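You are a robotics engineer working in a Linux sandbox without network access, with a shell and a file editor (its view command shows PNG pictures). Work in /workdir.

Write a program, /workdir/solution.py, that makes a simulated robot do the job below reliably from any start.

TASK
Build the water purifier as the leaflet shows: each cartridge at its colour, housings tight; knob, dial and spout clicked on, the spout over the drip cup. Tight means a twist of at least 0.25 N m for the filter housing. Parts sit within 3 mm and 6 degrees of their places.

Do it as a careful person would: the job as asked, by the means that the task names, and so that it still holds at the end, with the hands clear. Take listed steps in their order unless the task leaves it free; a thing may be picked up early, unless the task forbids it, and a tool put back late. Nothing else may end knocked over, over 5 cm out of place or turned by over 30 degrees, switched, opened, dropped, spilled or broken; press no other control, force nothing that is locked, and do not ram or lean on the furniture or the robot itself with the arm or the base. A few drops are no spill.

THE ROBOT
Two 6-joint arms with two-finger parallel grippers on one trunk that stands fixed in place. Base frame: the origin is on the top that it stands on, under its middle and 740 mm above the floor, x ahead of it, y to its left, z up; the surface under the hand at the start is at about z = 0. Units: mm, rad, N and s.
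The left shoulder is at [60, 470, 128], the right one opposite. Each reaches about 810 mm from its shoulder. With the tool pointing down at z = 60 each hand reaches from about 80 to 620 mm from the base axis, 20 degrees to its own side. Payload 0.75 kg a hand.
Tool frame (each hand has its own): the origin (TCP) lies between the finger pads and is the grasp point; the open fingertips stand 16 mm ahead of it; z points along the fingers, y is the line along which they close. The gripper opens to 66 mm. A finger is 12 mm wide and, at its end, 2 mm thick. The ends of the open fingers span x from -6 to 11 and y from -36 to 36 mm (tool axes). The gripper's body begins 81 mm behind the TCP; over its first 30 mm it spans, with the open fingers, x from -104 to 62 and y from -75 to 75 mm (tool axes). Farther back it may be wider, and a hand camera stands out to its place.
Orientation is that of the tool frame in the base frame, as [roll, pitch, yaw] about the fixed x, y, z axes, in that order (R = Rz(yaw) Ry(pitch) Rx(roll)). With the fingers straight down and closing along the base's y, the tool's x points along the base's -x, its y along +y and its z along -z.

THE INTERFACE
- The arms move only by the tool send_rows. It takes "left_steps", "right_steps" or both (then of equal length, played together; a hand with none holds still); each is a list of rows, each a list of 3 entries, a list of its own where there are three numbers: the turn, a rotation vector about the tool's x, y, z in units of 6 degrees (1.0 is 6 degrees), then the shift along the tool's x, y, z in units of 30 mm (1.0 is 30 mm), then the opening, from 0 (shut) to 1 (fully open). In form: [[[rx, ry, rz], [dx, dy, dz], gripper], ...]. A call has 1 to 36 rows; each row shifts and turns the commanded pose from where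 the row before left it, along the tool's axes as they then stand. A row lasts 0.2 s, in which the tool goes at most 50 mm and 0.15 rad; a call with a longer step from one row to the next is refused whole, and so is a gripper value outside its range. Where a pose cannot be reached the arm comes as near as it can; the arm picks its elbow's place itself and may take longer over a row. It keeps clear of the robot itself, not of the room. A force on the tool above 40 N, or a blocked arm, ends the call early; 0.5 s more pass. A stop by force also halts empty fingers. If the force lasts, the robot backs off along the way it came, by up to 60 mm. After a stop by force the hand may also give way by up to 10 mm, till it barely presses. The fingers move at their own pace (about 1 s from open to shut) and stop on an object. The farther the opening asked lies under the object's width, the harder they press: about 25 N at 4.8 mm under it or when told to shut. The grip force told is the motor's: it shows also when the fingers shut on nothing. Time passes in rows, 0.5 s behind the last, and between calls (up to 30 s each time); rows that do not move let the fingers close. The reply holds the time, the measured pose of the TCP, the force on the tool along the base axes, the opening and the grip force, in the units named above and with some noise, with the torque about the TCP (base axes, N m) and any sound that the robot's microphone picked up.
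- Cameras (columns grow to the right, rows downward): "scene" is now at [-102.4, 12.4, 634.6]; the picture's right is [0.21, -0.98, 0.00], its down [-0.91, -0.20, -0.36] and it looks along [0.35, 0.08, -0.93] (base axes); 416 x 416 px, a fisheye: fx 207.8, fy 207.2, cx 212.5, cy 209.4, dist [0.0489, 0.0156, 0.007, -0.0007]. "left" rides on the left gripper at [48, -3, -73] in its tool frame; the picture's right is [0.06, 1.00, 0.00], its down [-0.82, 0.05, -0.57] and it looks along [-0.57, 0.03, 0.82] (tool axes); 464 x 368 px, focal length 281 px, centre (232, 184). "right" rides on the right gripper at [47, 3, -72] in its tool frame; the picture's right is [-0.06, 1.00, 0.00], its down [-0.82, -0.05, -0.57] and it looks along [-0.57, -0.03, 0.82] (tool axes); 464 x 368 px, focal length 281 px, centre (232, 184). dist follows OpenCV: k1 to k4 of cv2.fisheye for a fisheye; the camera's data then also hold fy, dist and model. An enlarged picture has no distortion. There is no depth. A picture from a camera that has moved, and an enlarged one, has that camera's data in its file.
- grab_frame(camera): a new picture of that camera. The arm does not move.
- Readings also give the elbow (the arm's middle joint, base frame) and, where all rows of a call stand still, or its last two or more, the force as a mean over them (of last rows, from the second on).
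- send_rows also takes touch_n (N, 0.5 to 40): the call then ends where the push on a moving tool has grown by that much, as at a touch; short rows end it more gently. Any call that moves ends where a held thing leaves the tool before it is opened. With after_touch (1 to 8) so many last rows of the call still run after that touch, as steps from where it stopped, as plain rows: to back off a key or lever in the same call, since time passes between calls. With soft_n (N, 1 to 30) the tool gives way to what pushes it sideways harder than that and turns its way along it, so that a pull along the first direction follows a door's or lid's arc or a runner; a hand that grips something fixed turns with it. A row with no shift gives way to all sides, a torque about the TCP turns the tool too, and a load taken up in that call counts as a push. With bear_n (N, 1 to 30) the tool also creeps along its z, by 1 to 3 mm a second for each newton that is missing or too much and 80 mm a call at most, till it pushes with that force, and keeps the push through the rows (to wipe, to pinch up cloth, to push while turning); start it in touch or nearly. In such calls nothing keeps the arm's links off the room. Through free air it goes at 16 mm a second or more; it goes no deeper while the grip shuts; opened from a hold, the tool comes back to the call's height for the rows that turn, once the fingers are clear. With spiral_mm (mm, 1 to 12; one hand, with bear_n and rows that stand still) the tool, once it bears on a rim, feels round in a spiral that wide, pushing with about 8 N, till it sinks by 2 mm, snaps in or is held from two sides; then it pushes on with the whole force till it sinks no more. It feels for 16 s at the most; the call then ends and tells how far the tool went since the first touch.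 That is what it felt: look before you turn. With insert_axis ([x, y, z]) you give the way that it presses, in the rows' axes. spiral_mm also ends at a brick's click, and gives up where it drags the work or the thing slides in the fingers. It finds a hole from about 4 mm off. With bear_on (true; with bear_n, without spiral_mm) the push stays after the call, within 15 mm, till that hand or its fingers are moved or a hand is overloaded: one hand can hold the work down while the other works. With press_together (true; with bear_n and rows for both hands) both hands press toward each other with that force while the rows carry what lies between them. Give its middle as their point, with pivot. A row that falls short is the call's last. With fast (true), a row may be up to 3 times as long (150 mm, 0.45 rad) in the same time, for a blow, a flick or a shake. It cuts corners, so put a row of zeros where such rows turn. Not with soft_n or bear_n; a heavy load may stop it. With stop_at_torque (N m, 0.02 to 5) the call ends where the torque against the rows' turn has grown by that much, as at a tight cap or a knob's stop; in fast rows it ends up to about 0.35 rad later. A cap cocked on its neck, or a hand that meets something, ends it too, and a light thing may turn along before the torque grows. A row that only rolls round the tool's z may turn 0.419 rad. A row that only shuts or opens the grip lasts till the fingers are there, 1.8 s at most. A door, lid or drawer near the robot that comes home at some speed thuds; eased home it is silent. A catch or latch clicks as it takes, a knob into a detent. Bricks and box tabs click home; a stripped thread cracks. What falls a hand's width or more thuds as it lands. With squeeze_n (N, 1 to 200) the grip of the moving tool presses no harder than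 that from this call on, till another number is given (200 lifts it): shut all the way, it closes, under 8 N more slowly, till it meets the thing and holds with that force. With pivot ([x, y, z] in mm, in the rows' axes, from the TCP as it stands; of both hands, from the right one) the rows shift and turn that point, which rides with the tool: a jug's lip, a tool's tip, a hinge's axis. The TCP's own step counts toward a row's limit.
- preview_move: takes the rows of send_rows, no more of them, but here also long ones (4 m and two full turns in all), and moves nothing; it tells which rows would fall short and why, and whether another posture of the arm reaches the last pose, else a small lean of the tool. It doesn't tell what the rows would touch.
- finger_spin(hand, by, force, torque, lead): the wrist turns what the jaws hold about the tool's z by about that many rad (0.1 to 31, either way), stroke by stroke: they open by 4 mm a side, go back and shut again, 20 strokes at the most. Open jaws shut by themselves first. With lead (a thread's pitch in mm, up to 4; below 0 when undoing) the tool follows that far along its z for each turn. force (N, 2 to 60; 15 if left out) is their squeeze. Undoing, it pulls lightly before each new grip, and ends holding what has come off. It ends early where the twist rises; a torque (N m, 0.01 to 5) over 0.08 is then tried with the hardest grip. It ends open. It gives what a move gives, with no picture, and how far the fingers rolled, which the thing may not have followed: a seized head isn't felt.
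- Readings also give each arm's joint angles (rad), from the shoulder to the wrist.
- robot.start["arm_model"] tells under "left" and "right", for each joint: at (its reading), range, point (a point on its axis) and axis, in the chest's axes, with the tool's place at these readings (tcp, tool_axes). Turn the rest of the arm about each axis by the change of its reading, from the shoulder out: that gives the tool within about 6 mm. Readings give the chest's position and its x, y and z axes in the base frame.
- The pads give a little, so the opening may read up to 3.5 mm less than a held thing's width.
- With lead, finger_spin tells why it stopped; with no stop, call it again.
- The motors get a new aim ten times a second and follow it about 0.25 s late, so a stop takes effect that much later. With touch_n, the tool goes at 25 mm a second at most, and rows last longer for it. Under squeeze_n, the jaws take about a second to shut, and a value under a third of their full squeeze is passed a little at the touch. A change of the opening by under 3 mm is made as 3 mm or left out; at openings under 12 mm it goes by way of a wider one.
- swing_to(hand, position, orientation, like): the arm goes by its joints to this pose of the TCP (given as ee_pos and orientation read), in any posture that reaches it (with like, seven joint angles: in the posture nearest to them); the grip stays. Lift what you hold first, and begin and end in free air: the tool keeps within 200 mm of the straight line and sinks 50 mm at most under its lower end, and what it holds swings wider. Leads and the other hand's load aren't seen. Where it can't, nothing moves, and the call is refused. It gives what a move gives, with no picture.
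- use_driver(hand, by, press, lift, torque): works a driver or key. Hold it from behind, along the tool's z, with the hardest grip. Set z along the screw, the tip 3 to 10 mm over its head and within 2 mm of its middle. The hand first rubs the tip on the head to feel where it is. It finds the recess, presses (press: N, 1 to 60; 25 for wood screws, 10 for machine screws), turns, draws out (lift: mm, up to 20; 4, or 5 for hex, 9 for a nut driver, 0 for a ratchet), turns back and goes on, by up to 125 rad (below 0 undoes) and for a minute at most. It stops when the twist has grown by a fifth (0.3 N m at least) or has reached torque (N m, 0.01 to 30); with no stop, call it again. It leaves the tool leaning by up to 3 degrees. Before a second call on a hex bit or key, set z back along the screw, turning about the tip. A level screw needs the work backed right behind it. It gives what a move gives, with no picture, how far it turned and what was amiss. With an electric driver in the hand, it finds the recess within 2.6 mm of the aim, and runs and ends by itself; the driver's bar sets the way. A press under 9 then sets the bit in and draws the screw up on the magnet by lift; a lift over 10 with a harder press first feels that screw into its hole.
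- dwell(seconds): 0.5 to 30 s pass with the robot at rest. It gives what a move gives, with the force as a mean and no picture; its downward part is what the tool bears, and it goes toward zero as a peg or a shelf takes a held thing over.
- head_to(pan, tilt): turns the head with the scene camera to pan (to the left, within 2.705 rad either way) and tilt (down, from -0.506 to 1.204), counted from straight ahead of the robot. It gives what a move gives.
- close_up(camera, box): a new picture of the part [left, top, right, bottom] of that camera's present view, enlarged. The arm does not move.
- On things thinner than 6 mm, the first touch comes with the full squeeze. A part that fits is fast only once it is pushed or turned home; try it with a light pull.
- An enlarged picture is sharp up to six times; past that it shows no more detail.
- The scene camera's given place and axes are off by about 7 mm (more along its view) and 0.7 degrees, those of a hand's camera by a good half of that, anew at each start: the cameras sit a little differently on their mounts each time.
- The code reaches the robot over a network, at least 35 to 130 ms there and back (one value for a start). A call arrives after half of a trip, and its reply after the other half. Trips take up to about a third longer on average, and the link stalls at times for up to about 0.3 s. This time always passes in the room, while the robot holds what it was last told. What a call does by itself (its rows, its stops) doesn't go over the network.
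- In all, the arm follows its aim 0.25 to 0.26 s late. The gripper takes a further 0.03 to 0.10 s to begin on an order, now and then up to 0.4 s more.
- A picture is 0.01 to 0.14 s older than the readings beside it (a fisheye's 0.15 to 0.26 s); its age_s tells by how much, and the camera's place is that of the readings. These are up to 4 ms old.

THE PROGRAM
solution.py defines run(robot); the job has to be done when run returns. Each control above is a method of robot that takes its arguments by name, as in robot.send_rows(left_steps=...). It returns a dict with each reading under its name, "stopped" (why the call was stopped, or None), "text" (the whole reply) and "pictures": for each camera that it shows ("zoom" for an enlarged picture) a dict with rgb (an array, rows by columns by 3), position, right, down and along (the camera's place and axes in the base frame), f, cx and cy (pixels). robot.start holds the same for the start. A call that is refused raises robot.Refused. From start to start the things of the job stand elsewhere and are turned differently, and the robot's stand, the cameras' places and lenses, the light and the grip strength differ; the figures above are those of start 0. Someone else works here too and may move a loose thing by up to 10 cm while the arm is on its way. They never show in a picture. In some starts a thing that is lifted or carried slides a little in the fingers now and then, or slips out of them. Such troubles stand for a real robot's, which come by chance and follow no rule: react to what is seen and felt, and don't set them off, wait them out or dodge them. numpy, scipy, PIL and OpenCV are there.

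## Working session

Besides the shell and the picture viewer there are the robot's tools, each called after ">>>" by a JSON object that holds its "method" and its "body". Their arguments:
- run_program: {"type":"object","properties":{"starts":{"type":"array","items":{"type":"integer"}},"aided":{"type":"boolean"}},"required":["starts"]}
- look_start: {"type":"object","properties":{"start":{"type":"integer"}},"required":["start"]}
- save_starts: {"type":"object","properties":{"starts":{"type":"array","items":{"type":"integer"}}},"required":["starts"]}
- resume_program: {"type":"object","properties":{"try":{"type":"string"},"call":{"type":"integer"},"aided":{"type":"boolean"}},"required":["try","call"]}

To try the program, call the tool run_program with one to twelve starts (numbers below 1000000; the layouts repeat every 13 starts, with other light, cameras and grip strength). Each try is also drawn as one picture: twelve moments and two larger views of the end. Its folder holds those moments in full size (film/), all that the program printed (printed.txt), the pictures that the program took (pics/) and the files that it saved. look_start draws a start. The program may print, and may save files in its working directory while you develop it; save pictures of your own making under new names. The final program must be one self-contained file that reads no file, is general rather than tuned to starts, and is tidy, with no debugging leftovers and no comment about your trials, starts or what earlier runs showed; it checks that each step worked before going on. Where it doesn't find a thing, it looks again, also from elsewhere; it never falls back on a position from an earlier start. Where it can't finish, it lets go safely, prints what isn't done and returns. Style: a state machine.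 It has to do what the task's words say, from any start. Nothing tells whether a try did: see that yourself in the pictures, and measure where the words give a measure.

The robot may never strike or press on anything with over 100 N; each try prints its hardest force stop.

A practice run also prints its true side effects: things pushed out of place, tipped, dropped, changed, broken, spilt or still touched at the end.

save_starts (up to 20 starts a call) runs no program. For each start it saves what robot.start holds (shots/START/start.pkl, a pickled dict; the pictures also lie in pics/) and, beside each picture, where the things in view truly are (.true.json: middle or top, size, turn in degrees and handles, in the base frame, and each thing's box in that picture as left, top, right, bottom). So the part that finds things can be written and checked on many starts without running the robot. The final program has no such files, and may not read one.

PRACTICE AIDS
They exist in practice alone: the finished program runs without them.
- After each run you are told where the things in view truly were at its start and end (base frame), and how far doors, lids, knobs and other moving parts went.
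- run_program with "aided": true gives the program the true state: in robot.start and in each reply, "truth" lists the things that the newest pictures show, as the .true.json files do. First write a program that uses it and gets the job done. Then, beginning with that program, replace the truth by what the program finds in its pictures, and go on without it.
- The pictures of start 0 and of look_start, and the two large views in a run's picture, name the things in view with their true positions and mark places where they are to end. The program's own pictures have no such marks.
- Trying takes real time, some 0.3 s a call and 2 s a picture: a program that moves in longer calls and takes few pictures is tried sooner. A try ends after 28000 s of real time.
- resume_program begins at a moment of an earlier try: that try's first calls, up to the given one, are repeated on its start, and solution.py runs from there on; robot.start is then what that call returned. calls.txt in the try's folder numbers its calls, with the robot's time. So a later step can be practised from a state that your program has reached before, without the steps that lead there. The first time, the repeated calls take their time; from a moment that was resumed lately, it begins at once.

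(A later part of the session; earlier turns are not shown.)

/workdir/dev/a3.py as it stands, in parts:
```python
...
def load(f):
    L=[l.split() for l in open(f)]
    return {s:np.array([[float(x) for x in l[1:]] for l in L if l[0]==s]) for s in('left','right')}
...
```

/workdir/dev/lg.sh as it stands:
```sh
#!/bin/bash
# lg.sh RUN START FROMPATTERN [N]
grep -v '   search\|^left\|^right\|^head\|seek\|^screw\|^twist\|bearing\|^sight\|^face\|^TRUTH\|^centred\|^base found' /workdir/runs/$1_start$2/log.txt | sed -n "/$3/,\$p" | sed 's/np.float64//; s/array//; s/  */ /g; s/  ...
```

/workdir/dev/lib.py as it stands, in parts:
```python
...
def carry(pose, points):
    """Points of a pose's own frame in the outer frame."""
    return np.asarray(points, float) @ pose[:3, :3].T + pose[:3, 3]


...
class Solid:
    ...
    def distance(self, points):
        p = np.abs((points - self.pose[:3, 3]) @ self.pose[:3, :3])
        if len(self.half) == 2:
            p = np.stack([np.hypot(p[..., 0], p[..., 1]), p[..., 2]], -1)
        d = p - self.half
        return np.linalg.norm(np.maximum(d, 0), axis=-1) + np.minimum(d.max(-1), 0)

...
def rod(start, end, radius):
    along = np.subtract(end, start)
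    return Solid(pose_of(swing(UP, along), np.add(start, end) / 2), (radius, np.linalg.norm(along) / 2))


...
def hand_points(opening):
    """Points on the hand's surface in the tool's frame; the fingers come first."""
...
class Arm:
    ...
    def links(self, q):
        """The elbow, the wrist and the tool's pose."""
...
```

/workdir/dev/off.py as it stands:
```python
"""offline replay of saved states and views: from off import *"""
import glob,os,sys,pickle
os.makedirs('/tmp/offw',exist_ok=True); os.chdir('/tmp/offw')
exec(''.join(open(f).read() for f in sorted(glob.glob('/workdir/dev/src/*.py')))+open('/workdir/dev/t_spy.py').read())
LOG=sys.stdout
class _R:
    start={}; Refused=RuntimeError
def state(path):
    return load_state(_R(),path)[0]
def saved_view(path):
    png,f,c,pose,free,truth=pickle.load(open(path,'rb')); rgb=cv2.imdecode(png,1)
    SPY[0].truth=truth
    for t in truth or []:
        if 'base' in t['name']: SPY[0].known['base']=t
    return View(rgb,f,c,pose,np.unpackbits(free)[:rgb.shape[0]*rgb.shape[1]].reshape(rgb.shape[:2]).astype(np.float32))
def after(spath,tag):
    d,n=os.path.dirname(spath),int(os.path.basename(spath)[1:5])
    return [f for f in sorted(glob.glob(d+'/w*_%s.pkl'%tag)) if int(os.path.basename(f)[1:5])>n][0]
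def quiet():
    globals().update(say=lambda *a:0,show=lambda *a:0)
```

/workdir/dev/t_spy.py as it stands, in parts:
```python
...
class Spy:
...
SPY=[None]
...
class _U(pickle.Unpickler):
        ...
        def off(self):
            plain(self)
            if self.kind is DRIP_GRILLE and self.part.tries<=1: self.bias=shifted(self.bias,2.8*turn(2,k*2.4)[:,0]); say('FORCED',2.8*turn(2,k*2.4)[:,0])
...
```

View /tmp/a.png

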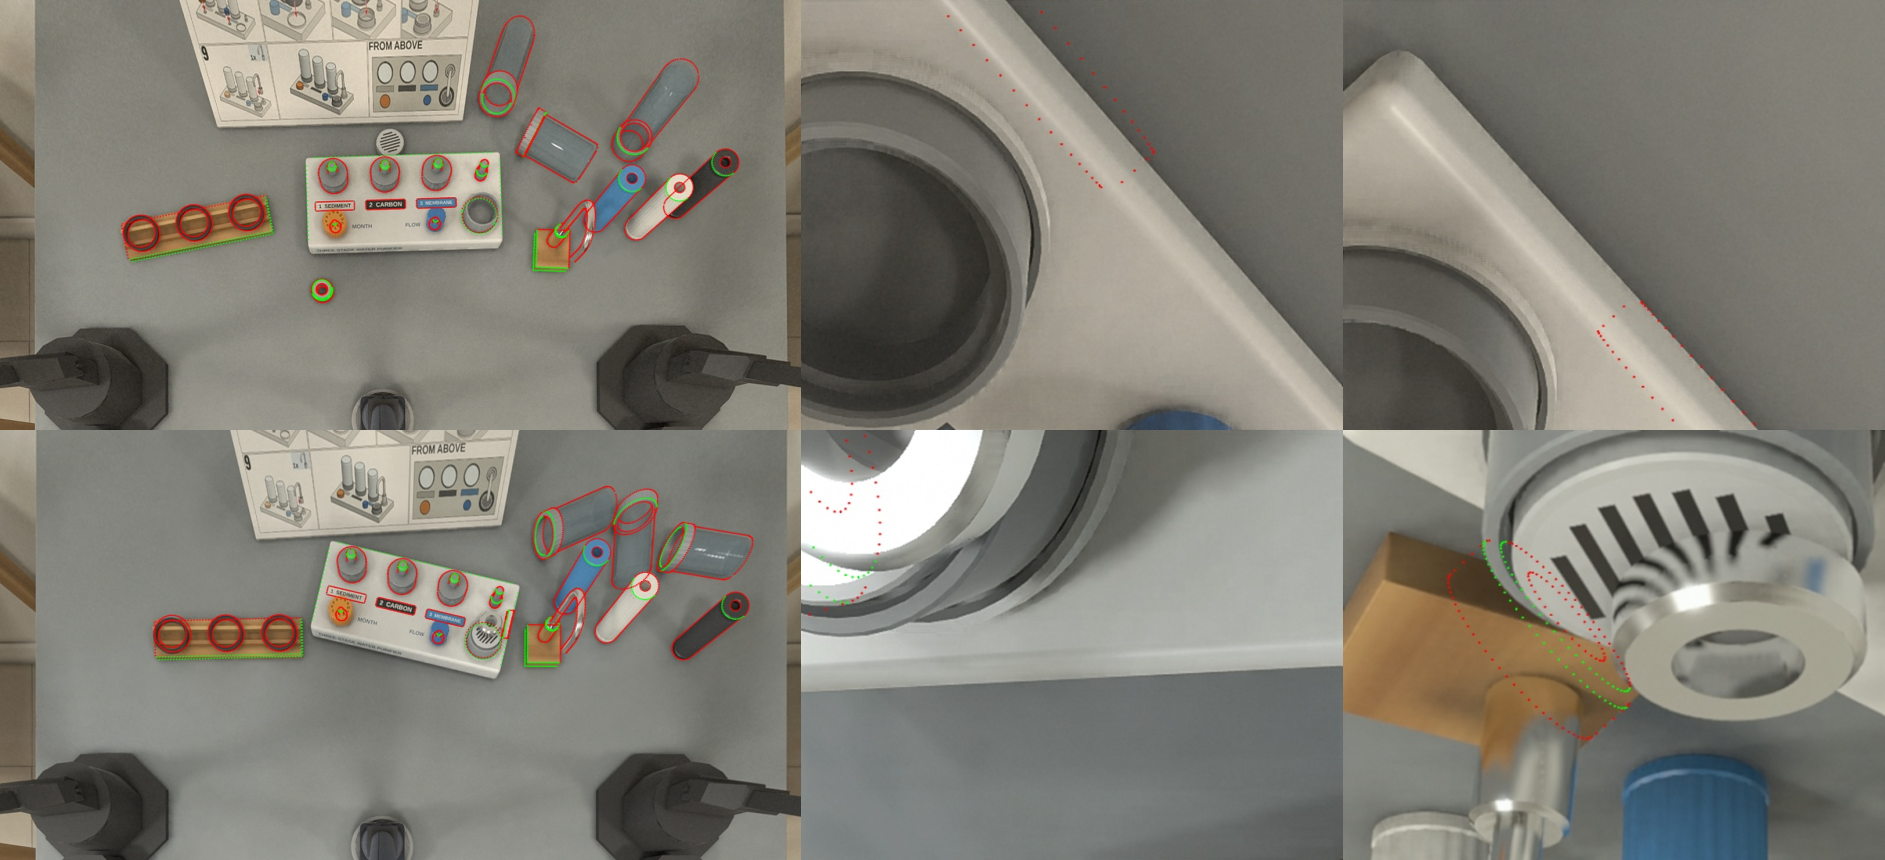

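```bash
cd /workdir; dev/lg.sh 052 6501 'PRETEND spout collar 1' 45; echo; dev/lg.sh 052 4011 'PLAN spout r' 60
```

```text
PRETEND spout collar 1
PLAN spout collar left merit 0.74 (([273.54, 363.54]), (-135.00000000000003)) leans 43 47 from [493.15 -48.18 10. ] truth [ -0.9 -0.9 -0. 180. 0. ]
372:approach 374:locate 376:grasp grasp err 0.9 opening 34.6 force 33.2 shift [ 2.92 -0.34 0.15]
383:lift grip 0.64/0.72 vis 0.73 [ 0.37 7.83 -0.38 -6.77 0.24 -0.49] opening 34.6 truth [ 4.3 -1. 3. 173.5 1. ] before [ 0.3 1.1 -2.3 178.4 1. ]
386:bring 387:align grip 0.57/0.55 vis 0.76 [-0.65 -9.78 0.72 8.44 -0.45 0.81] opening 34.6 truth [ -5.6 0.1 -3.9 100.1 84. ] before [-1.1 5.2 -9.4 90.3 84. ]
TROUBLE align the spout collar has slid in the fingers
389:withdraw grip 0.56/0.55 vis 0.75 [-0.07 0.24 0.08 -0.1 0.11 -0.35] opening 34.6 truth [-6.4 0.3 -2.9 99.6 84. ] before [-6.5 0. -3.1 99.9 84. ]
392:bring 393:align grip 0.66/0.75 vis 0.72 [ 0.22 5.94 -0.15 4. 0.37 -7.28] opening 34.6 truth [-4.4 3. 5.2 84.2 93. ] before [-6.4 0.4 -2.7 90.2 93. ]
TROUBLE align the spout collar has slid in the fingers
395:withdraw grip 0.65/0.74 vis 0.72 [-0.05 -0.02 0.04 0.04 -0.04 0.07] opening 34.6 truth [-4.2 3. 5.3 84.3 93. ] before [-4.2 3.1 5.3 84.2 93. ]
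398:bring 399:align grip 0.62/0.72 vis 0.72 [ 0.12 -0.13 0.04 0.11 0.35 -0.2 ] opening 34.6 truth [-4.4 2.8 4.8 90.5 87. ] before [-4.1 2.5 4.6 90.4 87. ]
401:set_down down to -2 [0.04 1.16 2.96] [-3.8, 1.5, 11.3]
403:release 405:inspect 407:survey BENCH off [('spout collar', None)]
416:search 418:visit 419:plan PLAN spout collar left merit 0.98 seat leans 43 43 from [ 286.5 -117.83 25.91] truth [ 11. -476.2 13.9 0. 90. ]
419:approach 421:locate TROUBLE locate the spout collar is not where it was
423:retreat 426:choose 426:survey BENCH off [('spout collar', ([ 24.1, -474.6, 25.6, 123.4, 90. ]))]
435:visit 435:plan PLAN spout collar right merit 0.87 (([390., 55.]), (90.0)) leans 17 42 from [ 303.84 -116.45 45.32] truth [ 24.1 -474.6 25.6 123.4 90. ]
435:approach 437:locate fallen: level 0.20 leaning 0.59 [ 28.7 -480.7 33.8 87.4 90. ] [ 31.4 -488.2 38.2 100.5 90. ]
439:plan PLAN spout collar right merit 1.23 (([450., -5.]), (90.0)) leans 14 25 from [ 311.83 -130. 56.15] truth [ 31.4 -488.2 38.2 100.5 90. ]
439:approach 441:locate fallen: level 0.18 leaning 0.40 [ 34.6 -488.4 29.3 90. 90. ] [ 45.5 -484.3 34.3 73.2 90. ]
TROUBLE locate the spout collar is not where it was
443:retreat 446:choose 446:survey BENCH off [('spout collar', ([ 36.2, -475.1, 25.6, 122.8, 90. ]))]
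455:visit 455:plan PLAN spout collar right merit 0.95 (([390., 55.]), (90.0)) leans 15 34 from [ 315.94 -116.94 45.34] truth [ 36.2 -475.1 25.6 122.8 90. ]
455:approach 457:locate fallen: level 0.23 leaning 0.46 [ 43.1 -497.3 26.9 92.5 90. ] [ 45.4 -464.6 11.2 106.8 90. ]
TROUBLE locate the spout collar is not where it was
459:retreat 462:choose 462:survey BENCH off [('spout collar', ([ 36.9, -459.6, 25.7, 123. , 90. ]))]
471:visit 471:plan PLAN spout collar right merit 1.01 (([390., 55.]), (90.0)) leans 5 34 from [ 316.62 -101.49 45.42] truth [ 36.9 -459.6 25.7 123. 90. ]
471:approach 473:locate fallen: level 0.24 leaning 0.49 [ 43.3 -489.6 27.1 92.4 90. ] [ 46. -451.3 10.1 107.2 90. ]
TROUBLE locate the spout collar is not where it was
475:retreat 478:choose 478:survey BENCH off [('spout collar', ([ 35.2, -497.7, 25.6, 121.8, 90. ]))]
487:visit 487:plan PLAN spout collar right merit 0.92 (([390., 55.]), (90.0)) leans 5 34 from [ 315.02 -139.43 45.2 ] truth [ 35.2 -497.7 25.6 121.8 90. ]
487:approach 489:locate fallen: level 0.24 leaning 0.47 [ 45.2 -445.7 26.5 90.4 90. ] [ 43.4 -457. 16.8 107. 90. ]
TROUBLE locate the spout collar is not where it was
491:retreat 494:choose 494:survey BENCH off [('spout collar', ([ 35.6, -466.3, 26.9, 56.5, 90. ]))]
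503:visit 503:plan 503:give_up 503:finish 

PLAN spout right merit 1.21 seat leans 33 37 from [ 351.51 -156.64 11.82] truth [-1.4 -0.4 -0.7 3.5 4. ]
611:approach 613:locate support False 0.96 0.29 [-0.17 -0.07 0.07]
615:grasp grasp err 0.8 opening 9.9 force 29.4 shift [-0.47 0.23 0.91]
619:lift 621:bring  ! 622 None ['heard: thud']
FORCED DROP at [185.07 -92.05 258.78]
TROUBLE bring the right arm was stopped: the held thing left the tool
625:retreat 627:choose 627:survey 636:visit 636:plan PLAN spout right merit -0.79 (([ 121.33, -197.04]), (-63.04799286550814)) leans 30 15 from [ 232.47 -109.94 14.42] truth [-0.7 0.7 9.1 76.8 75. ]
636:approach 638:locate fallen: level 0.44 leaning 0.72 [-3.8 -4.2 3.6 93.5 75. ] [-2.5 -7.1 11.2 66.1 75. ]
639:plan PLAN spout right merit -0.05 (([150.9 , -46.64]), (53.017032893402074)) leans 32 75 from [ 229.3 -116.41 11.58] truth [-2.5 -7.1 11.2 66.1 75. ]
639:approach 641:locate fallen: level 0.39 leaning 0.76 [-6.7 -5.8 4.9 93.6 75. ] [-3.1 -7.8 11.4 66.8 75. ]
642:grasp grasp err 0.6 opening 9.9 force 29.0 shift [ 0.05 -1.07 -0.87]
646:lift 647:bring 648:align grip 0.63/0.67 vis 0.51 [ -3.36 -10.03 1.56 0.57 -0.37 12.92] opening 9.9 truth [ 0.5 -1.2 -1.9 10.5 10. ] before [ 5.6 -13.4 2.2 0.5 10. ]
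TROUBLE align the spout has slid in the fingers
654:withdraw grip 0.63/0.67 vis 0.53 [-0.49 -0.05 -0.3 -1.1 -0.76 -0.16] opening 9.9 truth [ 0.4 -0.4 -0.4 10.4 10. ] before [ 0.8 0.5 0.5 10.4 10. ]
660:bring 661:align grip 0.56/0.58 vis 0.39 [ 0.49 2.85 -1.26 -1.46 0.18 0.53] opening 9.9 truth [-0.7 -2.6 -4.4 91.5 94. ] before [-0.9 -2.8 -4.2 93.7 94. ]
666:set_down down to -2 [ 0.94 1.08 -1.07] [-0.7, -0.2, -0.1]
668:release 670:inspect 671:survey 680:plan PLAN spout right merit -0.45 (([246.9 , 257.99]), (176.95200713449185)) leans 38 38 from [ 230.76 -140.6 12.94] truth [-3.9 2.1 -1.7 94. 94. ]
680:approach 682:locate 683:plan PLAN spout right merit -4.72 (([ 141.33, -277.04]), (-63.04799286550814)) leans 2 3 from [ 230.13 -127.96 7.06] truth [ 4.5 9.5 -10. 96.6 94. ]
683:approach 685:locate 686:plan PLAN spout right merit -3.77 (([ 246.9 , -222.01]), (176.95200713449185)) leans 4 3 from [ 225.4 -141.16 11.61] truth [-2.1 -2.3 -7.7 98.6 94. ]
686:approach 688:locate 689:grasp grasp err 0.5 opening 9.9 force 28.7 shift [-0.49 0.02 -0.02]
692:lift 693:bring 694:align grip 0.73/0.74 vis 0.25 [-0.71 1.05 -0.64 -1.75 -0.2 1.09] opening 9.9 truth [-1.1 1.2 -8.1 92.5 88. ] before [-1.6 -0.3 -7.6 93.6 88. ]
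699:set_down down to -2 [ 0.35 -1.14 -1.71] [3.0, 1.7, -2.6]
701:release 703:inspect TROUBLE inspect the spout has not stayed where it was put
704:retreat 707:choose 707:survey 716:visit 717:review fallen: level 0.64 leaning 0.67 [ 1.3 2.5 -7.1 92.3 94. ] [ 5.8 3.8 -17.5 100.4 94. ]
719:plan PLAN spout right merit -3.78 (([ 246.9 , -222.01]), (176.95200713449185)) leans 4 3 from [ 248.53 -221.88 6.3 ] truth [ 1.3 2.5 -7.1 92.3 94. ]
719:approach 721:locate fallen: level 0.63 leaning 0.56 [-1.7 -0.6 -2.9 93.8 94. ] [ 1.6 9. -21.7 108.1 94. ]
722:grasp grasp err 0.6 opening 9.9 force 28.8 shift [ 1.09 -0.96 0.05]
726:lift 727:bring 728:align grip 0.72/0.73 vis 0.26 [-1.64 -0.62 -1.63 -1.59 -0.38 -0.29] opening 9.9 truth [-1.6 -0.3 -1.8 94.1 93. ] before [-2.4 -1. -2.9 93.5 93. ]
733:set_down down to -2 [ 0.99 0.91 -0.44] [-0.8, -2.0, 0.9]
735:release 737:inspect 738:survey 747:plan PLAN spout right merit -0.67 (([246.9 , 257.99]), (176.95200713449185)) leans 40 39 from [ 246.51 -222.83 13.01] truth [-8. 0.4 -1.9 94.1 94. ]
747:approach 749:locate 750:plan PLAN spout right merit -3.98 (([ 246.9 , -222.01]), (176.95200713449185)) leans 2 3 from [ 251.12 -221.14 8.53] truth [-0.1 0.3 -8.3 96.3 94. ]
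750:approach 752:locate 753:grasp grasp err 0.9 opening 9.9 force 28.7 shift [0.19 1.36 1.37]
758:lift 759:bring 760:align grip 0.70/0.72 vis 0.26 [-0.18 0.55 -1.47 0.61 -0.09 0.84] opening 9.9 truth [-2. -1.5 -5.2 93.1 90. ] before [-2.4 -0.1 -4.6 93.7 90. ]
765:set_down down to -2 [ 0.52 -0.68 -1.59] [-0.9, -2.1, -0.5]
767:release 769:inspect 770:survey 779:plan PLAN spout right merit -0.31 (([246.9 , 257.99]), (176.95200713449185)) leans 38 38 from [ 246.2 -220.43 13.35] truth [-5.7 2.7 -1.2 93.9 94. ]
779:approach 781:locate 782:plan PLAN spout right merit 0.04 (([ 121.33, -197.04]), (-63.04799286550814)) leans 1 3 from [ 250.07 -216.69 7.51] truth [ 1.7 4.4 -7.1 94.5 94. ]
782:approach 784:locate 785:plan 785:give_up 788:finish 
```

```bash
cd /workdir; dev/lg.sh 052 5001 'PLAN filter housing 3' 30; echo; dev/lg.sh 052 5003 'PLAN spout r' 70
```

```text
PLAN filter housing 3 right merit 1.06 seat leans 25 65 from [ 467.41 -484.56 29.18] truth [ 7.1 0.8 -0.1 90.3 91. ]
529:approach 531:locate TROUBLE locate the filter housing 3 is not where it was
533:retreat 536:choose 536:survey 545:visit 546:review fallen: level 0.81 leaning 0.78 [ 2.9 0.3 -0.8 89.8 91. ] [ 2.9 -0.1 -2.3 91.3 91. ]
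548:plan PLAN filter housing 3 right merit 1.36 seat leans 47 43 from [ 400.03 -531.41 28.05] truth [ 2.9 0.3 -0.8 89.8 91. ]
548:approach  ! 550 None ["right hand out of reach, approached as far as the arm can: row 13 (row 13: the arm would meet the robot's body; short by 15.0 mm and 0.052 rad)"]
TROUBLE approach the right arm was stopped: out of reach
551:retreat  ! 554 None ["right hand out of reach, approached as far as the arm can: row 1 (row 1: the arm would meet the robot's body; short by 10.0 mm and 0.017 rad)"]
555:choose 555:survey 564:visit 565:review fallen: level 0.82 leaning 0.80 [ 2.5 0.4 -0.8 89.8 91. ] [ 2.7 0.2 -1.8 90.4 91. ]
567:plan PLAN filter housing 3 right merit 1.36 seat leans 47 43 from [ 399.66 -531.34 27.96] truth [ 2.5 0.4 -0.8 89.8 91. ]
567:approach  ! 569 None ["right hand out of reach, approached as far as the arm can: row 13 (row 13: the arm would meet the robot's body; short by 16.0 mm and 0.052 rad)"]
TROUBLE approach the right arm was stopped: out of reach
570:retreat  ! 573 None ["right hand out of reach, approached as far as the arm can: row 1 (row 1: the arm would meet the robot's body; short by 11.0 mm and 0.017 rad)"]
574:choose 574:survey 583:visit 584:review fallen: level 0.84 leaning 0.81 [ 2.7 0.4 -0.5 89.8 91. ] [ 3. 0.1 -2. 90.6 91. ]
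586:plan PLAN filter housing 3 right merit 1.36 seat leans 47 43 from [ 399.85 -531.37 28.31] truth [ 2.7 0.4 -0.5 89.8 91. ]
586:approach  ! 588 None ["right hand out of reach, approached as far as the arm can: row 13 (row 13: the arm would meet the robot's body; short by 13.0 mm and 0.052 rad)"]
TROUBLE approach the right arm was stopped: out of reach
589:retreat  ! 592 None ["right hand out of reach, approached as far as the arm can: row 1 (row 1: the arm would meet the robot's body; short by 10.0 mm and 0.017 rad)"]
593:choose 593:survey 602:visit 603:review fallen: level 0.82 leaning 0.78 [ 2.9 0.2 -0.5 89.8 91. ] [ 3.1 -0.2 -2.3 90.8 91. ]
605:plan PLAN filter housing 3 right merit 1.36 seat leans 47 43 from [ 399.99 -531.57 28.24] truth [ 2.9 0.2 -0.5 89.8 91. ]
605:approach  ! 607 None ["right hand out of reach, approached as far as the arm can: row 13 (row 13: the arm would meet the robot's body; short by 15.0 mm and 0.052 rad)"]
TROUBLE approach the right arm was stopped: out of reach
608:retreat  ! 611 None ["right hand out of reach, approached as far as the arm can: row 1 (row 1: the arm would meet the robot's body; short by 11.0 mm and 0.017 rad)"]
612:choose 612:survey 621:visit 622:review fallen: level 0.83 leaning 0.82 [ 2.5 0.2 -0.6 89.8 91. ] [ 2.7 -0. -1.5 90.3 91. ]
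624:plan PLAN filter housing 3 right merit 1.36 seat leans 47 43 from [ 399.66 -531.55 28.22] truth [ 2.5 0.2 -0.6 89.8 91. ]
624:approach  ! 626 None ["right hand out of reach, approached as far as the arm can: row 13 (row 13: the arm would meet the robot's body; short by 17.0 mm and 0.052 rad)"]
TROUBLE approach the right arm was stopped: out of reach
627:retreat  ! 630 None ["right hand out of reach, approached as far as the arm can: row 1 (row 1: the arm would meet the robot's body; short by 13.0 mm and 0.017 rad)"]
631:choose 631:survey 640:visit 641:review fallen: level 0.82 leaning 0.72 [ 2.4 0.1 -0.4 89.7 91. ] [ 2.6 -0. -1.6 90.3 91. ]
643:plan PLAN filter housing 3 right merit 1.36 seat leans 47 43 from [ 399.55 -531.6 28.29] truth [ 2.4 0.1 -0.4 89.7 91. ]
643:approach  ! 645 None ["right hand out of reach, approached as far as the arm can: row 13 (row 13: the arm would meet the robot's body; short by 15.0 mm and 0.052 rad)"]

PLAN spout right merit 2.19 seat leans 3 0 from [ 296.94 -229.35 12.07] truth [ 1.4 0.9 -0.3 3.2 4. ]
905:approach 907:locate support False 0.99 0.59 [0.88 0.51 0.48]
909:grasp grasp err 0.4 opening 9.9 force 24.0 shift [-0.1 0.26 0.5 ]
914:lift 916:bring FORCED DROP at [ 351.11 -164.11 198. ]
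TROUBLE bring the right arm was stopped: the held thing left the tool
920:retreat 922:choose 922:survey 931:visit 932:review fallen: level 0.76 leaning 0.81 [ 5.4 -1. -5.3 94.3 94. ] [ 5. -6.6 8.1 96.6 94. ]
934:plan PLAN spout right merit -5.04 seat leans 2 95 from [ 281.81 -197.12 9.48] truth [ 5.4 -1. -5.3 94.3 94. ]
934:approach 936:locate fallen: level 0.63 leaning 0.80 [ 0.5 0.7 -6.4 93.6 94. ] [ -1.8 3. -18.5 85.9 94. ]
937:plan TROUBLE plan no hand can bring the spout to its place
937:retreat 937:choose 937:survey BENCH off [('spout', ([-17.4, 5.1, 23.6, 83.5, 94. ]))]
946:visit 947:review fallen: level 0.69 leaning 0.78 [ 5.6 -0.9 -3.9 93.5 94. ] [ 6.3 12.9 -31.8 100.5 94. ]
949:plan PLAN spout right merit -5.15 seat leans 4 95 from [ 282.22 -194.73 10.71] truth [ 5.6 -0.9 -3.9 93.5 94. ]
949:approach 951:locate fallen: level 0.65 leaning 0.77 [-2.6 1.4 -7.7 94.4 94. ] [ -1.8 3.5 -11.2 88.1 94. ]
952:plan TROUBLE plan no hand can bring the spout to its place
952:retreat 952:choose 952:survey BENCH off [('spout', ([-11.3, 0.9, 11.6, 82.5, 94. ]))]
961:visit 962:review fallen: level 0.69 leaning 0.72 [-1.6 -2.7 2.5 93.7 94. ] [-1.1 -4.7 11. 96.3 94. ]
964:plan PLAN spout right merit -0.22 seat leans 9 85 from [ 275.18 -194.36 17.26] truth [-1.6 -2.7 2.5 93.7 94. ]
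964:approach 966:locate fallen: level 0.77 leaning 0.75 [ 1. -1.3 -1.5 93.1 94. ] [ 1.1 -1.5 -0.7 93.7 94. ]
967:plan PLAN spout right merit -0.80 seat leans 18 75 from [ 277.77 -193.39 12.51] truth [ 1. -1.3 -1.5 93.1 94. ]
967:approach 969:locate fallen: level 0.80 leaning 0.80 [ 0.9 -1.5 -1.6 93.8 94. ] [ 1.1 -1.5 -3. 93.7 94. ]
970:grasp grasp err 0.8 opening 9.9 force 23.5 shift [0.03 0.5 0.6 ]
977:lift 978:bring 979:align grip 0.53/0.58 vis 0.31 [ 0.02 -0.44 -0.37 0.11 0.12 0.18] opening 9.9 truth [ 1.6 -0.2 -1.2 0.6 0. ] before [ 1.8 -0.3 -0.8 0.5 0. ]
992:insert down to 8 [1.23 0.07 7.95] [1.5, -0.8, -1.7]
down to 4 [ 0.9 -0.37 4.15] [0.5, -0.1, -0.8]
1000:click  ! 1002 None ['heard: snap']
1003:release 1005:inspect TROUBLE inspect the spout does not sit right
1006:retreat 1009:choose 1009:survey 1018:plan PLAN spout right merit 2.06 seat leans 1 0 from [ 371.04 -137.93 36.71] truth [4. 0.6 0.7 1. 0. ]
1018:approach 1020:locate support True 0.48 0.03 [ 4.17 6.25 -0.03]
1022:plan PLAN spout right merit 1.94 seat leans 5 0 from [ 370.93 -133.4 38.1 ] truth [-3.7 3.2 -1.6 5.4 0. ]
1022:approach 1024:locate support True 0.62 0.03 [-6.97 -6.06 -0.12]
1026:grasp grasp err 0.5 opening 9.9 force 23.7 shift [0.7 0.35 0.52]
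1032:lift swivel 2 room 0.51 gap 26.0 step 0.01
1033:swivel swivel 2 room 0.51 gap 26.0 step 0.01
grip 0.66/0.70 vis 0.55 [ 0.7 1.1 -0.41 -2.93 -0.72 3.31] opening 9.9 truth [-2. 1.6 -0.2 0.9 0. ] before [-4.5 3.2 2.5 0.4 0. ]
swivel 1 room 0.50 gap 26.0 step 0.01
1040:click grip 0.16/0.16 vis 0.26 [ 0.21 -0. -0.35 0.09 0.47 -0.89] opening 9.9 truth [ -1.2 2. -45.5 2.2 0. ] before [ -1.2 1.8 -46.3 2.1 0. ]
TROUBLE click the spout has not clicked on
1051:withdraw 1053:retreat 1056:review support True 0.84 0.03 [ 0.88 9.5 -0.08]
1058:plan 1058:give_up 1060:finish 
```

```bash
cd /workdir; for d in runs/0{2,3,4}*_start{?,??}; do [ -f $d/log.txt ] || continue; python3 - $d <<'E'
import sys,re
d=sys.argv[1]; L=open(d+'/log.txt').read().split('\n'); part=''; out=[]; st=''; n=0
for l in L:
    if l.startswith('PLAN'): part=' '.join(l.split()[1:3]); 
    if l.startswith('--'): st=l.split()[2]
    if 'left the tool' in l and l.startswith('TROUBLE'): out.append(part+'@'+st)
    n+= l.startswith('PLAN')
if n>10: print(d[5:],n,out)
E
done | tr '\n' ';' | cut -c1-3500; echo; grep -A1 '^-- 1005 inspect' runs/052_start5003/log.txt | tail -1;  grep -A2 '^-- 1005 inspect' runs/052_start5003/log.txt | tail -1; grep -l "meet the robot" runs/0{3,4,5}*/log.txt
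```

```text
029_start27 18 [];029_start29 11 ['filter housing@bring'];029_start30 13 ['sealing ring@bring'];043_start52 28 ['sealing ring@bring'];043_start54 17 [];043_start55 16 [];043_start56 21 ['sealing ring@lift', 'filter housing@bring'];043_start62 17 [];046_start64 18 ['sealing ring@bring'];046_start65 26 [];046_start66 25 ['filter housing@lift', 'drip grille@insert'];046_start67 16 [];046_start68 16 [];046_start69 18 ['sealing ring@lift'];046_start70 17 [];046_start71 24 [];046_start72 22 [];046_start73 17 [];

   seek 0.58 0.56 0.67 0.65 0.68 0.67 0.67 0.75 0.66 0.64 0.67 0.48
sight spout found 0.70/0.75 vis 0.54 [ 0.19  0.94 -6.84  0.85 -3.97  0.41] truth [4.  0.6 0.7 1.  0. ]
runs/031_start28/log.txt
runs/037_start8/log.txt
runs/043_start52/log.txt
runs/043_start56/log.txt
runs/047_start3003/log.txt
runs/047_start3004/log.txt
runs/047_start3010/log.txt
runs/052_start5001/log.txt
```

```bash
cd /workdir/dev; cat src/40_arm.py
```

```text
# -------------------------------------------------------------------- arms

UPPER_ARM, ELBOW_BEND = np.hypot(300, 59.55), np.arctan2(59.55, 300)
FOREARM, HAND = 300.0, 199.7
FULL_OPENING = 66.0
WAIST_LIMIT = 1.37  # about here the shoulder meets the trunk
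TOOL_IN_LINK = np.array([[0.0, 0, 1], [0, 1, 0], [-1, 0, 0]])
POINTING_DOWN = np.diag([-1.0, 1, -1])
PINCH = np.array([3.0, 0.0, 16.0])  # the middle between the fingertips, in the tool's frame
TIP_POINTS, FINGER_POINTS = 24, 84  # so many of the hand's points lie on the fingertips and on the fingers
# By how much (rad) each joint stays behind its aim.
SAG, SAG_PER_MM = np.array([0, 4, -10, 0, 0, 0]) / 1000, np.array([0, -5e-5, 0, 0, 0, 0])
FRICTION = np.array([4.6, 10, 7, 3, 3, 4]) / 1000
STIFFNESS = np.array([43, 265, 227, 78, 37, 10.4]) * 1000  # of the joints, in N mm / rad


class Trouble(Exception):
    """A step did not work; the state machine decides what to try next."""


def tool_axes(bearing, lean):
    """Fingers level with each other, pointing down and leaning toward the bearing."""
    return turn(2, bearing) @ turn(1, -np.asarray(lean, float)) @ POINTING_DOWN


def hand_points(opening):
    """Points on the hand's surface in the tool's frame; the fingers come first."""
    fingers = []
    for z, back, front, inner, outer in ((16, -2, 8.5, 0, 2), (6, -6, 11, 0.5, 6.5), (-6, -10, 14, 1, 11),
                                         (-20, -15, 18, 2, 16), (-34, -21, 22, 3, 21), (-48, -26, 27, 3, 24),
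                                         (-64, -22, 22, 3, 24)):
        fingers += [(x, side * (opening / 2 + y), z) for side in (-1, 1) for x in (back, (back + front) / 2, front)
                    for y in (inner, outer)]
    bar = grid((-21, 1, 23), np.linspace(-75, 75, 9), (-72, -102))
    camera = grid((26, 42, 62), (-9, 9), (-71, -92))
    block = [(x, y, z) for x, z in ((-36, -80), (-62, -103), (-78, -96), (-95, -89), (-113, -118), (-72, -137))
             for y in (-22, 0, 22)]
    wrist = [(33 * np.cos(a), 33 * np.sin(a), z) for z in (-125, -160, -195, -225) for a in np.arange(6) * 60 * DEG]
    return np.concatenate([fingers, bar, camera, block, wrist])


class Arm:
    """One arm with its camera. Joints and poses are the true ones unless named as read or aimed."""

    def __init__(self, rig, side):
        self.rig, self.side = rig, side
        start = rig.reading
        model = start["arm_model"][side]
        self.sign = np.sign(model["axis"][0][2])
        self.shoulder = self.told_shoulder = np.add(model["point"][1], start["chest position"])
        self.limits = np.delete(model["range"], 2, 0)
        self.limits[0] = np.clip(self.limits[0], -2.0, WAIST_LIMIT)
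        self.offsets = np.zeros(6)
        picture = start["pictures"][side]
        self.told_mount = inverse(self.read_pose) @ camera_pose(picture)
        self.mount = self.told_mount
        self.focal = picture["f"]
        self.size = np.array(picture["rgb"].shape[1::-1])
        self.jaw = 1.0
        self.aim = self.read_joints
        self.aim_known = False
        self.drift, self.friction = np.zeros(6), FRICTION

    # kinematics

    def links(self, q):
        """The elbow, the wrist and the tool's pose."""
        q = np.moveaxis(np.asarray(q, float), -1, 0)
        waist = turn(2, self.sign * q[0])
        elbow = self.shoulder + (waist @ turn(1, q[1] + ELBOW_BEND))[..., 2] * UPPER_ARM
        forearm = waist @ turn(1, q[1] + q[2] - np.pi / 2)
        wrist = elbow + forearm[..., 0] * FOREARM
        hand = forearm @ turn(0, self.sign * q[3]) @ turn(1, q[4]) @ turn(0, self.sign * q[5])
        return elbow, wrist, pose_of(hand @ TOOL_IN_LINK, wrist + hand[..., 0] * HAND)

    def forward(self, q):
        return self.links(q)[2]

    def told(self, q):
        """The tool's pose as the robot reckons it from read joints."""
        return shifted(self.forward(q), self.told_shoulder - self.shoulder)

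    def solve(self, pose):
        """Joints for tool poses, and how much room (rad) they leave to every limit; below 0: out of reach."""
        d = pose[..., :3, 3] - pose[..., :3, 2] * HAND - self.shoulder
        reach = np.linalg.norm(d, axis=-1)
        waist = np.arctan2(d[..., 1], d[..., 0])
        raised = np.arccos(np.clip((UPPER_ARM ** 2 + reach ** 2 - FOREARM ** 2) / (2 * UPPER_ARM * reach), -1, 1))
        bent = np.arccos(np.clip((reach ** 2 - UPPER_ARM ** 2 - FOREARM ** 2) / (2 * UPPER_ARM * FOREARM), -1, 1))
        shoulder = np.arctan2(np.hypot(d[..., 0], d[..., 1]), d[..., 2]) - raised - ELBOW_BEND
        elbow = bent + ELBOW_BEND
        forearm = turn(2, waist) @ turn(1, shoulder + elbow - np.pi / 2)
        m = np.swapaxes(forearm, -1, -2) @ pose[..., :3, :3] @ TOOL_IN_LINK.T
        q = np.stack([self.sign * waist, shoulder, elbow, self.sign * np.arctan2(m[..., 1, 0], -m[..., 2, 0]),
                      np.arccos(np.clip(m[..., 0, 0], -1, 1)), self.sign * np.arctan2(m[..., 0, 1], m[..., 0, 2])], -1)
        read = q - self.offsets
        room = np.minimum(read - self.limits[:, 0], self.limits[:, 1] - read).min(-1) - 0.04
        return q, np.min([room, bent - 0.2, np.minimum(q, read)[..., 4] - 0.2, 2.4 - np.abs(q[..., 3])], 0)

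    def joint_step(self, q, pose, target):
        """The small change of joints that moves the tool from the pose to the target."""
        scale = np.array([150, 150, 150, 1, 1, 1])
        here = self.forward(q)
        slopes = np.stack([step_between(here, t) for t in self.forward(q + 1e-5 * np.eye(6))], 1) * 1e5
        slopes *= scale[:, None]
        return np.linalg.solve(slopes.T @ slopes + 100 * np.eye(6), slopes.T @ (step_between(pose, target) * scale))

    def levers(self, q, point):
        """How far a point of the tool moves with each joint (3 x 6, mm / rad)."""
        return ((self.forward(q + 1e-5 * np.eye(6)) - self.forward(q))[:, :3] @ np.r_[point, 1]).T * 1e5

    def pushing(self, pose, force):
        """The joints to aim at for the fingertips to push with a force, if something holds them at the pose."""
        q = self.solve(pose)[0]
        return q + force @ self.levers(q, PINCH) / STIFFNESS

    def outline(self):
        """Sets of points whose hulls hold the arm."""
        elbow, wrist, tool = self.links(self.joints)
        cube = grid(*[(-42, 42)] * 3)
        hand = Fingers(self.opening).hulls() + [hand_points(self.opening)[FINGER_POINTS:]]
        return [np.vstack([self.shoulder + cube, elbow + cube]), np.vstack([elbow + cube, wrist + cube])] + [
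            carry(tool, points) for points in hand]

    def solids(self):
        elbow, wrist, tool = self.links(self.joints)
        side = self.opening / 2
        hand = [box((-113, -75, -137), (62, 75, -70)), box((-27, -side - 50, -70), (27, side + 50, -25)),
                box((-15, -side - 16, -25), (18, side + 16, 16)), cylinder(42, -HAND - 40, -100)]
        return [rod(self.shoulder, elbow, 48), rod(elbow, wrist, 42)] + [solid.placed(tool) for solid in hand]

    # readings

    def reads(self, name):
        return self.rig.reading[f"{self.side}_{name}"]

    @property
    def read_pose(self):
        return pose_of(Rotation.from_euler("xyz", self.reads("orientation")).as_matrix(), self.reads("ee_pos"))

    @property
    def read_joints(self):
        q = np.delete(self.reads("joint angles"), 2)
        return q + self.joint_step(q, self.told(q), self.read_pose)

    @property
    def joints(self):
        return self.read_joints + self.offsets

    @property
    def pose(self):
        return self.forward(self.joints)

    @property
    def opening(self):
        return self.reads("grip_width")

    # motion

    def lag(self, q, way):
        """How far the aim must lead joints that move in the given ways, against weight and friction."""
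        lever = np.linalg.norm(self.links(q)[1][:2] - self.shoulder[:2])
        return SAG + lever * SAG_PER_MM + self.friction * way + self.drift

    def send(self, rows, **options):
        """Plays rows. Returns why they were stopped, or None."""
        self.rig.take(self.rig.robot.send_rows(**{f"{self.side}_steps": rows}, **options))
        reply = self.rig.reading
        return reply["stopped"] or ("out of reach" if "out of reach" in reply["text"] else None)

    def rest(self):
        """Aims the joints afresh at where they stand, after a call that left the aim unknown."""
        self.aim = self.read_joints
        aim = self.aim + self.lag(self.aim, 0)
        pose = self.told(aim)
        try:
            self.rig.take(self.rig.robot.swing_to(
                hand=self.side, position=pose[:3, 3].tolist(), like=np.insert(aim, 2, 0).tolist(),
                orientation=Rotation.from_matrix(pose[:3, :3]).as_euler("xyz").tolist()))
            self.aim, self.aim_known = aim, True
        except self.rig.robot.Refused:
            self.aim_known = False

    def press(self, pushes, done=lambda: False):
        """Pushes on what holds the hand up with one force after another, till it is done, and eases off again.
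        Where the force is well over the joints' friction, the readings keep it straight."""
        trim = np.zeros(3)
        for push in pushes:
            stopped = self.follow([self.pushing(self.pose, push + trim)] * 4, free=False, relax=False)
            say('   bearing', push, self.reads('contact_force'), self.pose[:3, 3], self.rig.sounds)  #dev
            if stopped or done():
                break
            trim = np.clip(trim + 0.6 * (push + self.reads("contact_force")) * (push[2] < -12), -12, 12)
        self.ease()

    @property
    def outward(self):
        return unit((self.pose[:3, 3] - self.shoulder) * (1, 1, 0))

    def ease(self):
        self.follow([self.joints] * 2, free=False)

    def follow(self, path, free=True, relax=True, **options):
        """Plays a path of joints, one row each, and takes the aim's lead back at its end if it is to relax.
        A move through free air also tells how the aim has drifted. Returns why it was stopped, or None."""
        start = last = self.read_joints
        way, aims = np.zeros(6), [self.aim]
        for i, q in enumerate(np.asarray(path) - self.offsets):
            moves = np.abs(q - last) > 7e-4
            way, last = np.where(moves, np.sign(q - last), way), np.where(moves, q, last)
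            self.drift = self.drift * (0.87 if i else 1)
            aims.append(last + self.lag(last, way))
        if relax:
            aims += [aims[-1]] * 2 + [last + self.lag(last, 0)]
        rows = []
        poses = self.forward(aims)
        for before, after in zip(poses, poses[1:]):
            step = step_between(np.eye(4), inverse(before) @ after)
            parts = int(max(np.linalg.norm(step[:3]) / 0.145, np.linalg.norm(step[3:]) / 48)) + 1
            for i in range(parts):
                shift = rotation(-step[:3] * i / parts) @ step[3:] / parts
                rows.append([(step[:3] / parts / (6 * DEG)).tolist(), (shift / 30).tolist(), self.jaw])
        for some in np.array_split(np.arange(len(rows)), -(-len(rows) // 36)):
            stopped = self.send([rows[i] for i in some], **options)
            if stopped:
                self.rest()
                return stopped
        self.aim = aims[-1]
        note(self, last, way)  #dev
        if free:
            now = self.read_joints
            went = np.where(way != 0, way, np.sign(now - start) * (np.abs(now - start) > 0.0015))
            miss = np.clip(last - now + self.friction * (way - went) / 2, -0.012, 0.012)
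            self.drift = self.drift + 0.7 * miss * np.abs(went)
            self.friction = np.clip(self.friction + 0.04 * miss * way, 0.6 * FRICTION, 1.4 * FRICTION)
        return None

    def line(self, target, speed):
        """Joints along the straight way to a tool pose, a row's travel apart."""
        start = self.pose
        step = step_between(start, target)
        count = int(max(np.linalg.norm(step[3:]) / (speed * 0.2), np.linalg.norm(step[:3]) / 0.08)) + 1
        path, room = self.solve(nudged(start, np.arange(1, count + 1)[:, None] / count * step))
        if room.min() < -0.17 or np.abs(np.diff([self.joints, *path], axis=0)).max() > 0.8:
            raise Trouble("a straight move leaves the arm's reach")
        return path

    def glide(self, target, speed=80, **options):
        stopped = self.follow(self.line(target, speed), **options)
        if stopped:
            raise Trouble(f"the {self.side} arm was stopped: {stopped}")

    def settle(self, target, within, point=PINCH, upright=1.0, tries=8):
        """Works against the joints' friction till a point of the tool is where the target has it.
        upright tells how much a miss in height counts."""
        for attempt in range(tries + 1):
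            q = self.joints
            miss = carry(target, point) - carry(self.pose, point)
            blocked = np.abs(self.drift).max() > 0.024
            askew = np.linalg.norm(step_between(self.pose, target)[:3]) > 0.015
            if np.linalg.norm(miss * (1, 1, upright)) < within and not askew or attempt == tries or blocked:
                return np.linalg.norm(miss)
            step = self.joint_step(q, self.pose, target)
            if not askew:
                slopes = self.levers(q, point).T[:3]
                step = np.r_[np.linalg.solve(slopes @ slopes.T + 400 * np.eye(3), slopes @ miss), 0, 0, 0]
                step[np.abs(step) < 8e-4] = 0
            stopped = self.follow([q + step], relax=False)
            if stopped:
                raise Trouble(f"the {self.side} arm was stopped: {stopped}")

    def travel(self, corners):
        """Runs through a list of joints, easing in and out."""
        corners = np.array(corners)
        dense = np.concatenate([np.linspace(a, b, 25, endpoint=False) for a, b in zip(corners, corners[1:])]
                               + [corners[-1:]])
        poses = self.forward(dense)
        shift = np.linalg.norm(np.diff(poses[:, :3, 3], axis=0), axis=1) / 42
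        spin = Rotation.from_matrix(np.swapaxes(poses[:-1, :3, :3], 1, 2) @ poses[1:, :3, :3]).magnitude() / 0.13
        clock = np.r_[0, np.cumsum(np.max([shift, spin, np.abs(np.diff(dense, axis=0)).max(1) / 0.17], 0))]
        pace = np.ones(int(clock[-1]) + 3)
        pace[[0, -1]], pace[[1, -2]] = 0.3, np.minimum(pace[[1, -2]], 0.7)
        ticks = np.cumsum(pace) / pace.sum() * clock[-1]
        stopped = self.follow(np.stack([np.interp(ticks, clock, joint) for joint in dense.T], 1))
        if stopped:
            raise Trouble(f"the {self.side} arm was stopped: {stopped}")

    def set_jaw(self, opening, squeeze=200):
        self.jaw = float(np.clip(opening / FULL_OPENING, 0, 1))
        self.send([[[0, 0, 0], [0, 0, 0], self.jaw]], squeeze_n=squeeze)

    # pictures

    def look(self, around=None, zoom=1.0):
        """A picture of the hand camera with the fingers masked; enlarged around a point if asked."""
        if around is None or zoom <= 1:
            picture = self.rig.robot.grab_frame(camera=self.side)["pictures"][self.side]
        else:
            c = carry(inverse(self.pose @ self.mount), around)
            half = self.size / 2 / zoom
            middle = np.clip(self.size / 2 + self.focal * c[:2] / max(c[2], 1), half, self.size - half)
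            window = np.round(np.r_[middle - half, middle + half]).astype(int).tolist()
            picture = self.rig.robot.close_up(camera=self.side, box=window)["pictures"]["zoom"]
        read = camera_pose(picture) @ inverse(self.told_mount)
        self.rig.take({f"{self.side}_ee_pos": read[:3, 3],
                       f"{self.side}_orientation": Rotation.from_matrix(read[:3, :3]).as_euler("xyz")})
        pose = self.pose
        view = View(picture["rgb"], picture["f"], (picture["cx"], picture["cy"]), pose @ self.mount)
        for hull in Fingers(self.opening).hulls():
            view.cover(carry(pose, hull), 3 + view.f / 140)
        return view

    def close_look(self, middle, size):
        """A wide picture, and an enlarged one of a thing unless it fills the wide one."""
        zoom = min(0.95 * np.linalg.norm(middle - carry(self.pose, self.mount[:3, 3])) / size, 4)
        return [self.look()] + ([self.look(middle, zoom)] if zoom > 1.3 else [])


def camera_pose(picture):
    axes = np.stack([picture["right"], picture["down"], picture["along"]], 1)
    return pose_of(Rotation.from_matrix(axes).as_matrix(), picture["position"])


class Rig:
    """The robot and its newest readings."""

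    def __init__(self, robot):
        self.robot = robot
        self.reading = dict(robot.start)
        self.sounds = []
        self.arms = [Arm(self, side) for side in ("left", "right")]

    def take(self, reply):
        self.reading.update(reply)
        for line in reply.get("text", "").splitlines():
            if line.startswith("heard:"):
                self.sounds += line[6:].replace(",", " ").split()
```

```bash
cd /workdir/dev; cat > sc.py <<'E'
from off import *
import re
quiet()
for d in '031_start28 037_start8 043_start52 043_start56 047_start3003 047_start3004 047_start3010 052_start5001'.split():
    d='/workdir/runs/'+d; L=open(d+'/log.txt').read().split('\n'); seen=0
    for i,l in enumerate(L):
        if l.startswith('--'): st=l.split()[1:3]
        if "meet the robot" in l and seen<1:
            seen+=1
            print(d[-13:],st,l[60:170])
            nxt=[f for f in sorted(glob.glob(d+'/s*.pkl')) if int(os.path.basename(f)[1:5])>int(st[0])][0]
            try: job=state(nxt)
            except Exception as e: print('   ',type(e)); continue
            job.rig.reading=pickle.load(open('/workdir/shots/0/start.pkl','rb'))|_U(open(nxt,'rb')).load()[0].rig.reading if 0 else job.rig.reading
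            a=job.rig.arms['right' in l[:30]]; q=a.joints; e,w,t=a.links(q)
            P=carry(t,hand_points(a.opening)); r=np.linalg.norm((P-a.shoulder)[:,:2],axis=1); i=r.argmin()
            print('   q',q,'elbow',e-a.shoulder,'wrist',w-a.shoulder,'hand r %.0f z %.0f'%(r[i],P[i,2]),'idx',i,'upper %.0f'%rod(a.shoulder,e,0).distance(P).min(),'fore %.0f'%rod(e,e+(w-e)*.7,0).distance(P[:-24]).min())
E
python3 sc.py
```

```text
Traceback (most recent call last):
  File "/workdir/dev/sc.py", line 10, in <module>
    print(d[-13:],st,l[60:170])
                  ^^
NameError: name 'st' is not defined. Did you mean: 'set'?
```

```bash
cd /workdir/dev; python3 - <<'E'
s=open('sc.py').read()
s=s.replace("seen=0\n","seen=0; st=['0','?']\n").replace("""            try: job=state(nxt)
""","""            try: SPY[0]=Spy(off._R()); job=off._U(open(nxt,'rb')).load()[0]
""").replace("import re\n","import re,off\n")
s='\n'.join(l for l in s.split('\n') if 'start.pkl' not in l)
open('sc.py','w').write(s)
E
python3 sc.py 2>&1 | cut -c1-220
```

```text
s/031_start28 ['0', '?']  the arm can: row 14 (row 14: the arm would meet the robot's body; short by 3.0 mm and 0.017 rad)"]
Traceback (most recent call last):
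  File "/workdir/dev/sc.py", line 11, in <module>
    nxt=[f for f in sorted(glob.glob(d+'/s*.pkl')) if int(os.path.basename(f)[1:5])>int(st[0])][0]
        ~~~~~~~~~~~~~~~~~~~~~~~~~~~~~~~~~~~~~~~~~~~~~~~~~~~~~~~~~~~~~~~~~~~~~~~~~~~~~~~~~~~~~~~^^^
IndexError: list index out of range
```

```bash
cd /workdir/dev; sed -i "s/'031_start28 037_start8 /'/" sc.py; python3 sc.py 2>&1 | cut -c1-220
```

```text
s/043_start52 ['91', 'retreat'] the arm can: row 6 (row 6: the arm would meet the robot's body; short by 4.0 mm and 0.0 rad)"]
   q [ 1.35  0.24  1.85 -1.06  0.74  1.6 ] elbow [  28.91 -126.62  276.91] wrist [  86.77 -380.02  127.11] hand r 349 z 259 idx 187 upper 260 fore 152
s/043_start56 ['348', 'retreat']  the arm can: row 2 (row 2: the arm would meet the robot's body; short by 4.0 mm and 0.0 rad)"]
   q [ 1.35  0.22  2.13 -0.86  1.41  2.44] elbow [  26.52 -120.89  279.69] wrist [  72.04 -328.34   67.82] hand r 232 z 140 idx 100 upper 205 fore 85
047_start3003 ['78', 'grasp']  the arm can: row 2 (row 2: the arm would meet the robot's body; short by 5.0 mm and 0.0 rad)"]
   q [ 0.93 -0.41  2.66 -0.51  0.92  1.8 ] elbow [-38.79 -51.55 298.97] wrist [100.9  134.07 109.15] hand r 97 z 138 idx 121 upper 98 fore 138
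047_start3004 ['147', 'grasp'] s the arm can: row 6 (row 6: the arm would meet the robot's body; short by 3.0 mm and 0.0 rad)"]
   q [ 0.35 -0.28  2.59 -0.12  1.09  2.8 ] elbow [-24.85  -9.17 304.7 ] wrist [183.96  67.9  103.56] hand r 74 z 182 idx 162 upper 78 fore 104
047_start3010 ['63', 'grasp']  the arm can: row 6 (row 6: the arm would meet the robot's body; short by 3.0 mm and 0.0 rad)"]
   q [ 0.73 -0.15  2.54 -0.23  1.12  2.72] elbow [ 10.74   9.57 305.51] wrist [164.19 146.29  86.97] hand r 107 z 184 idx 162 upper 105 fore 103
052_start5001 ['548', 'approach'] s the arm can: row 13 (row 13: the arm would meet the robot's body; short by 15.0 mm and 0.052 rad)"]
   q [-1.13 -0.4   2.53  0.85  1.21 -1.81] elbow [-26.56  56.12 299.48] wrist [  82.58 -174.5   141.68] hand r 128 z 193 idx 137 upper 138 fore 123
```

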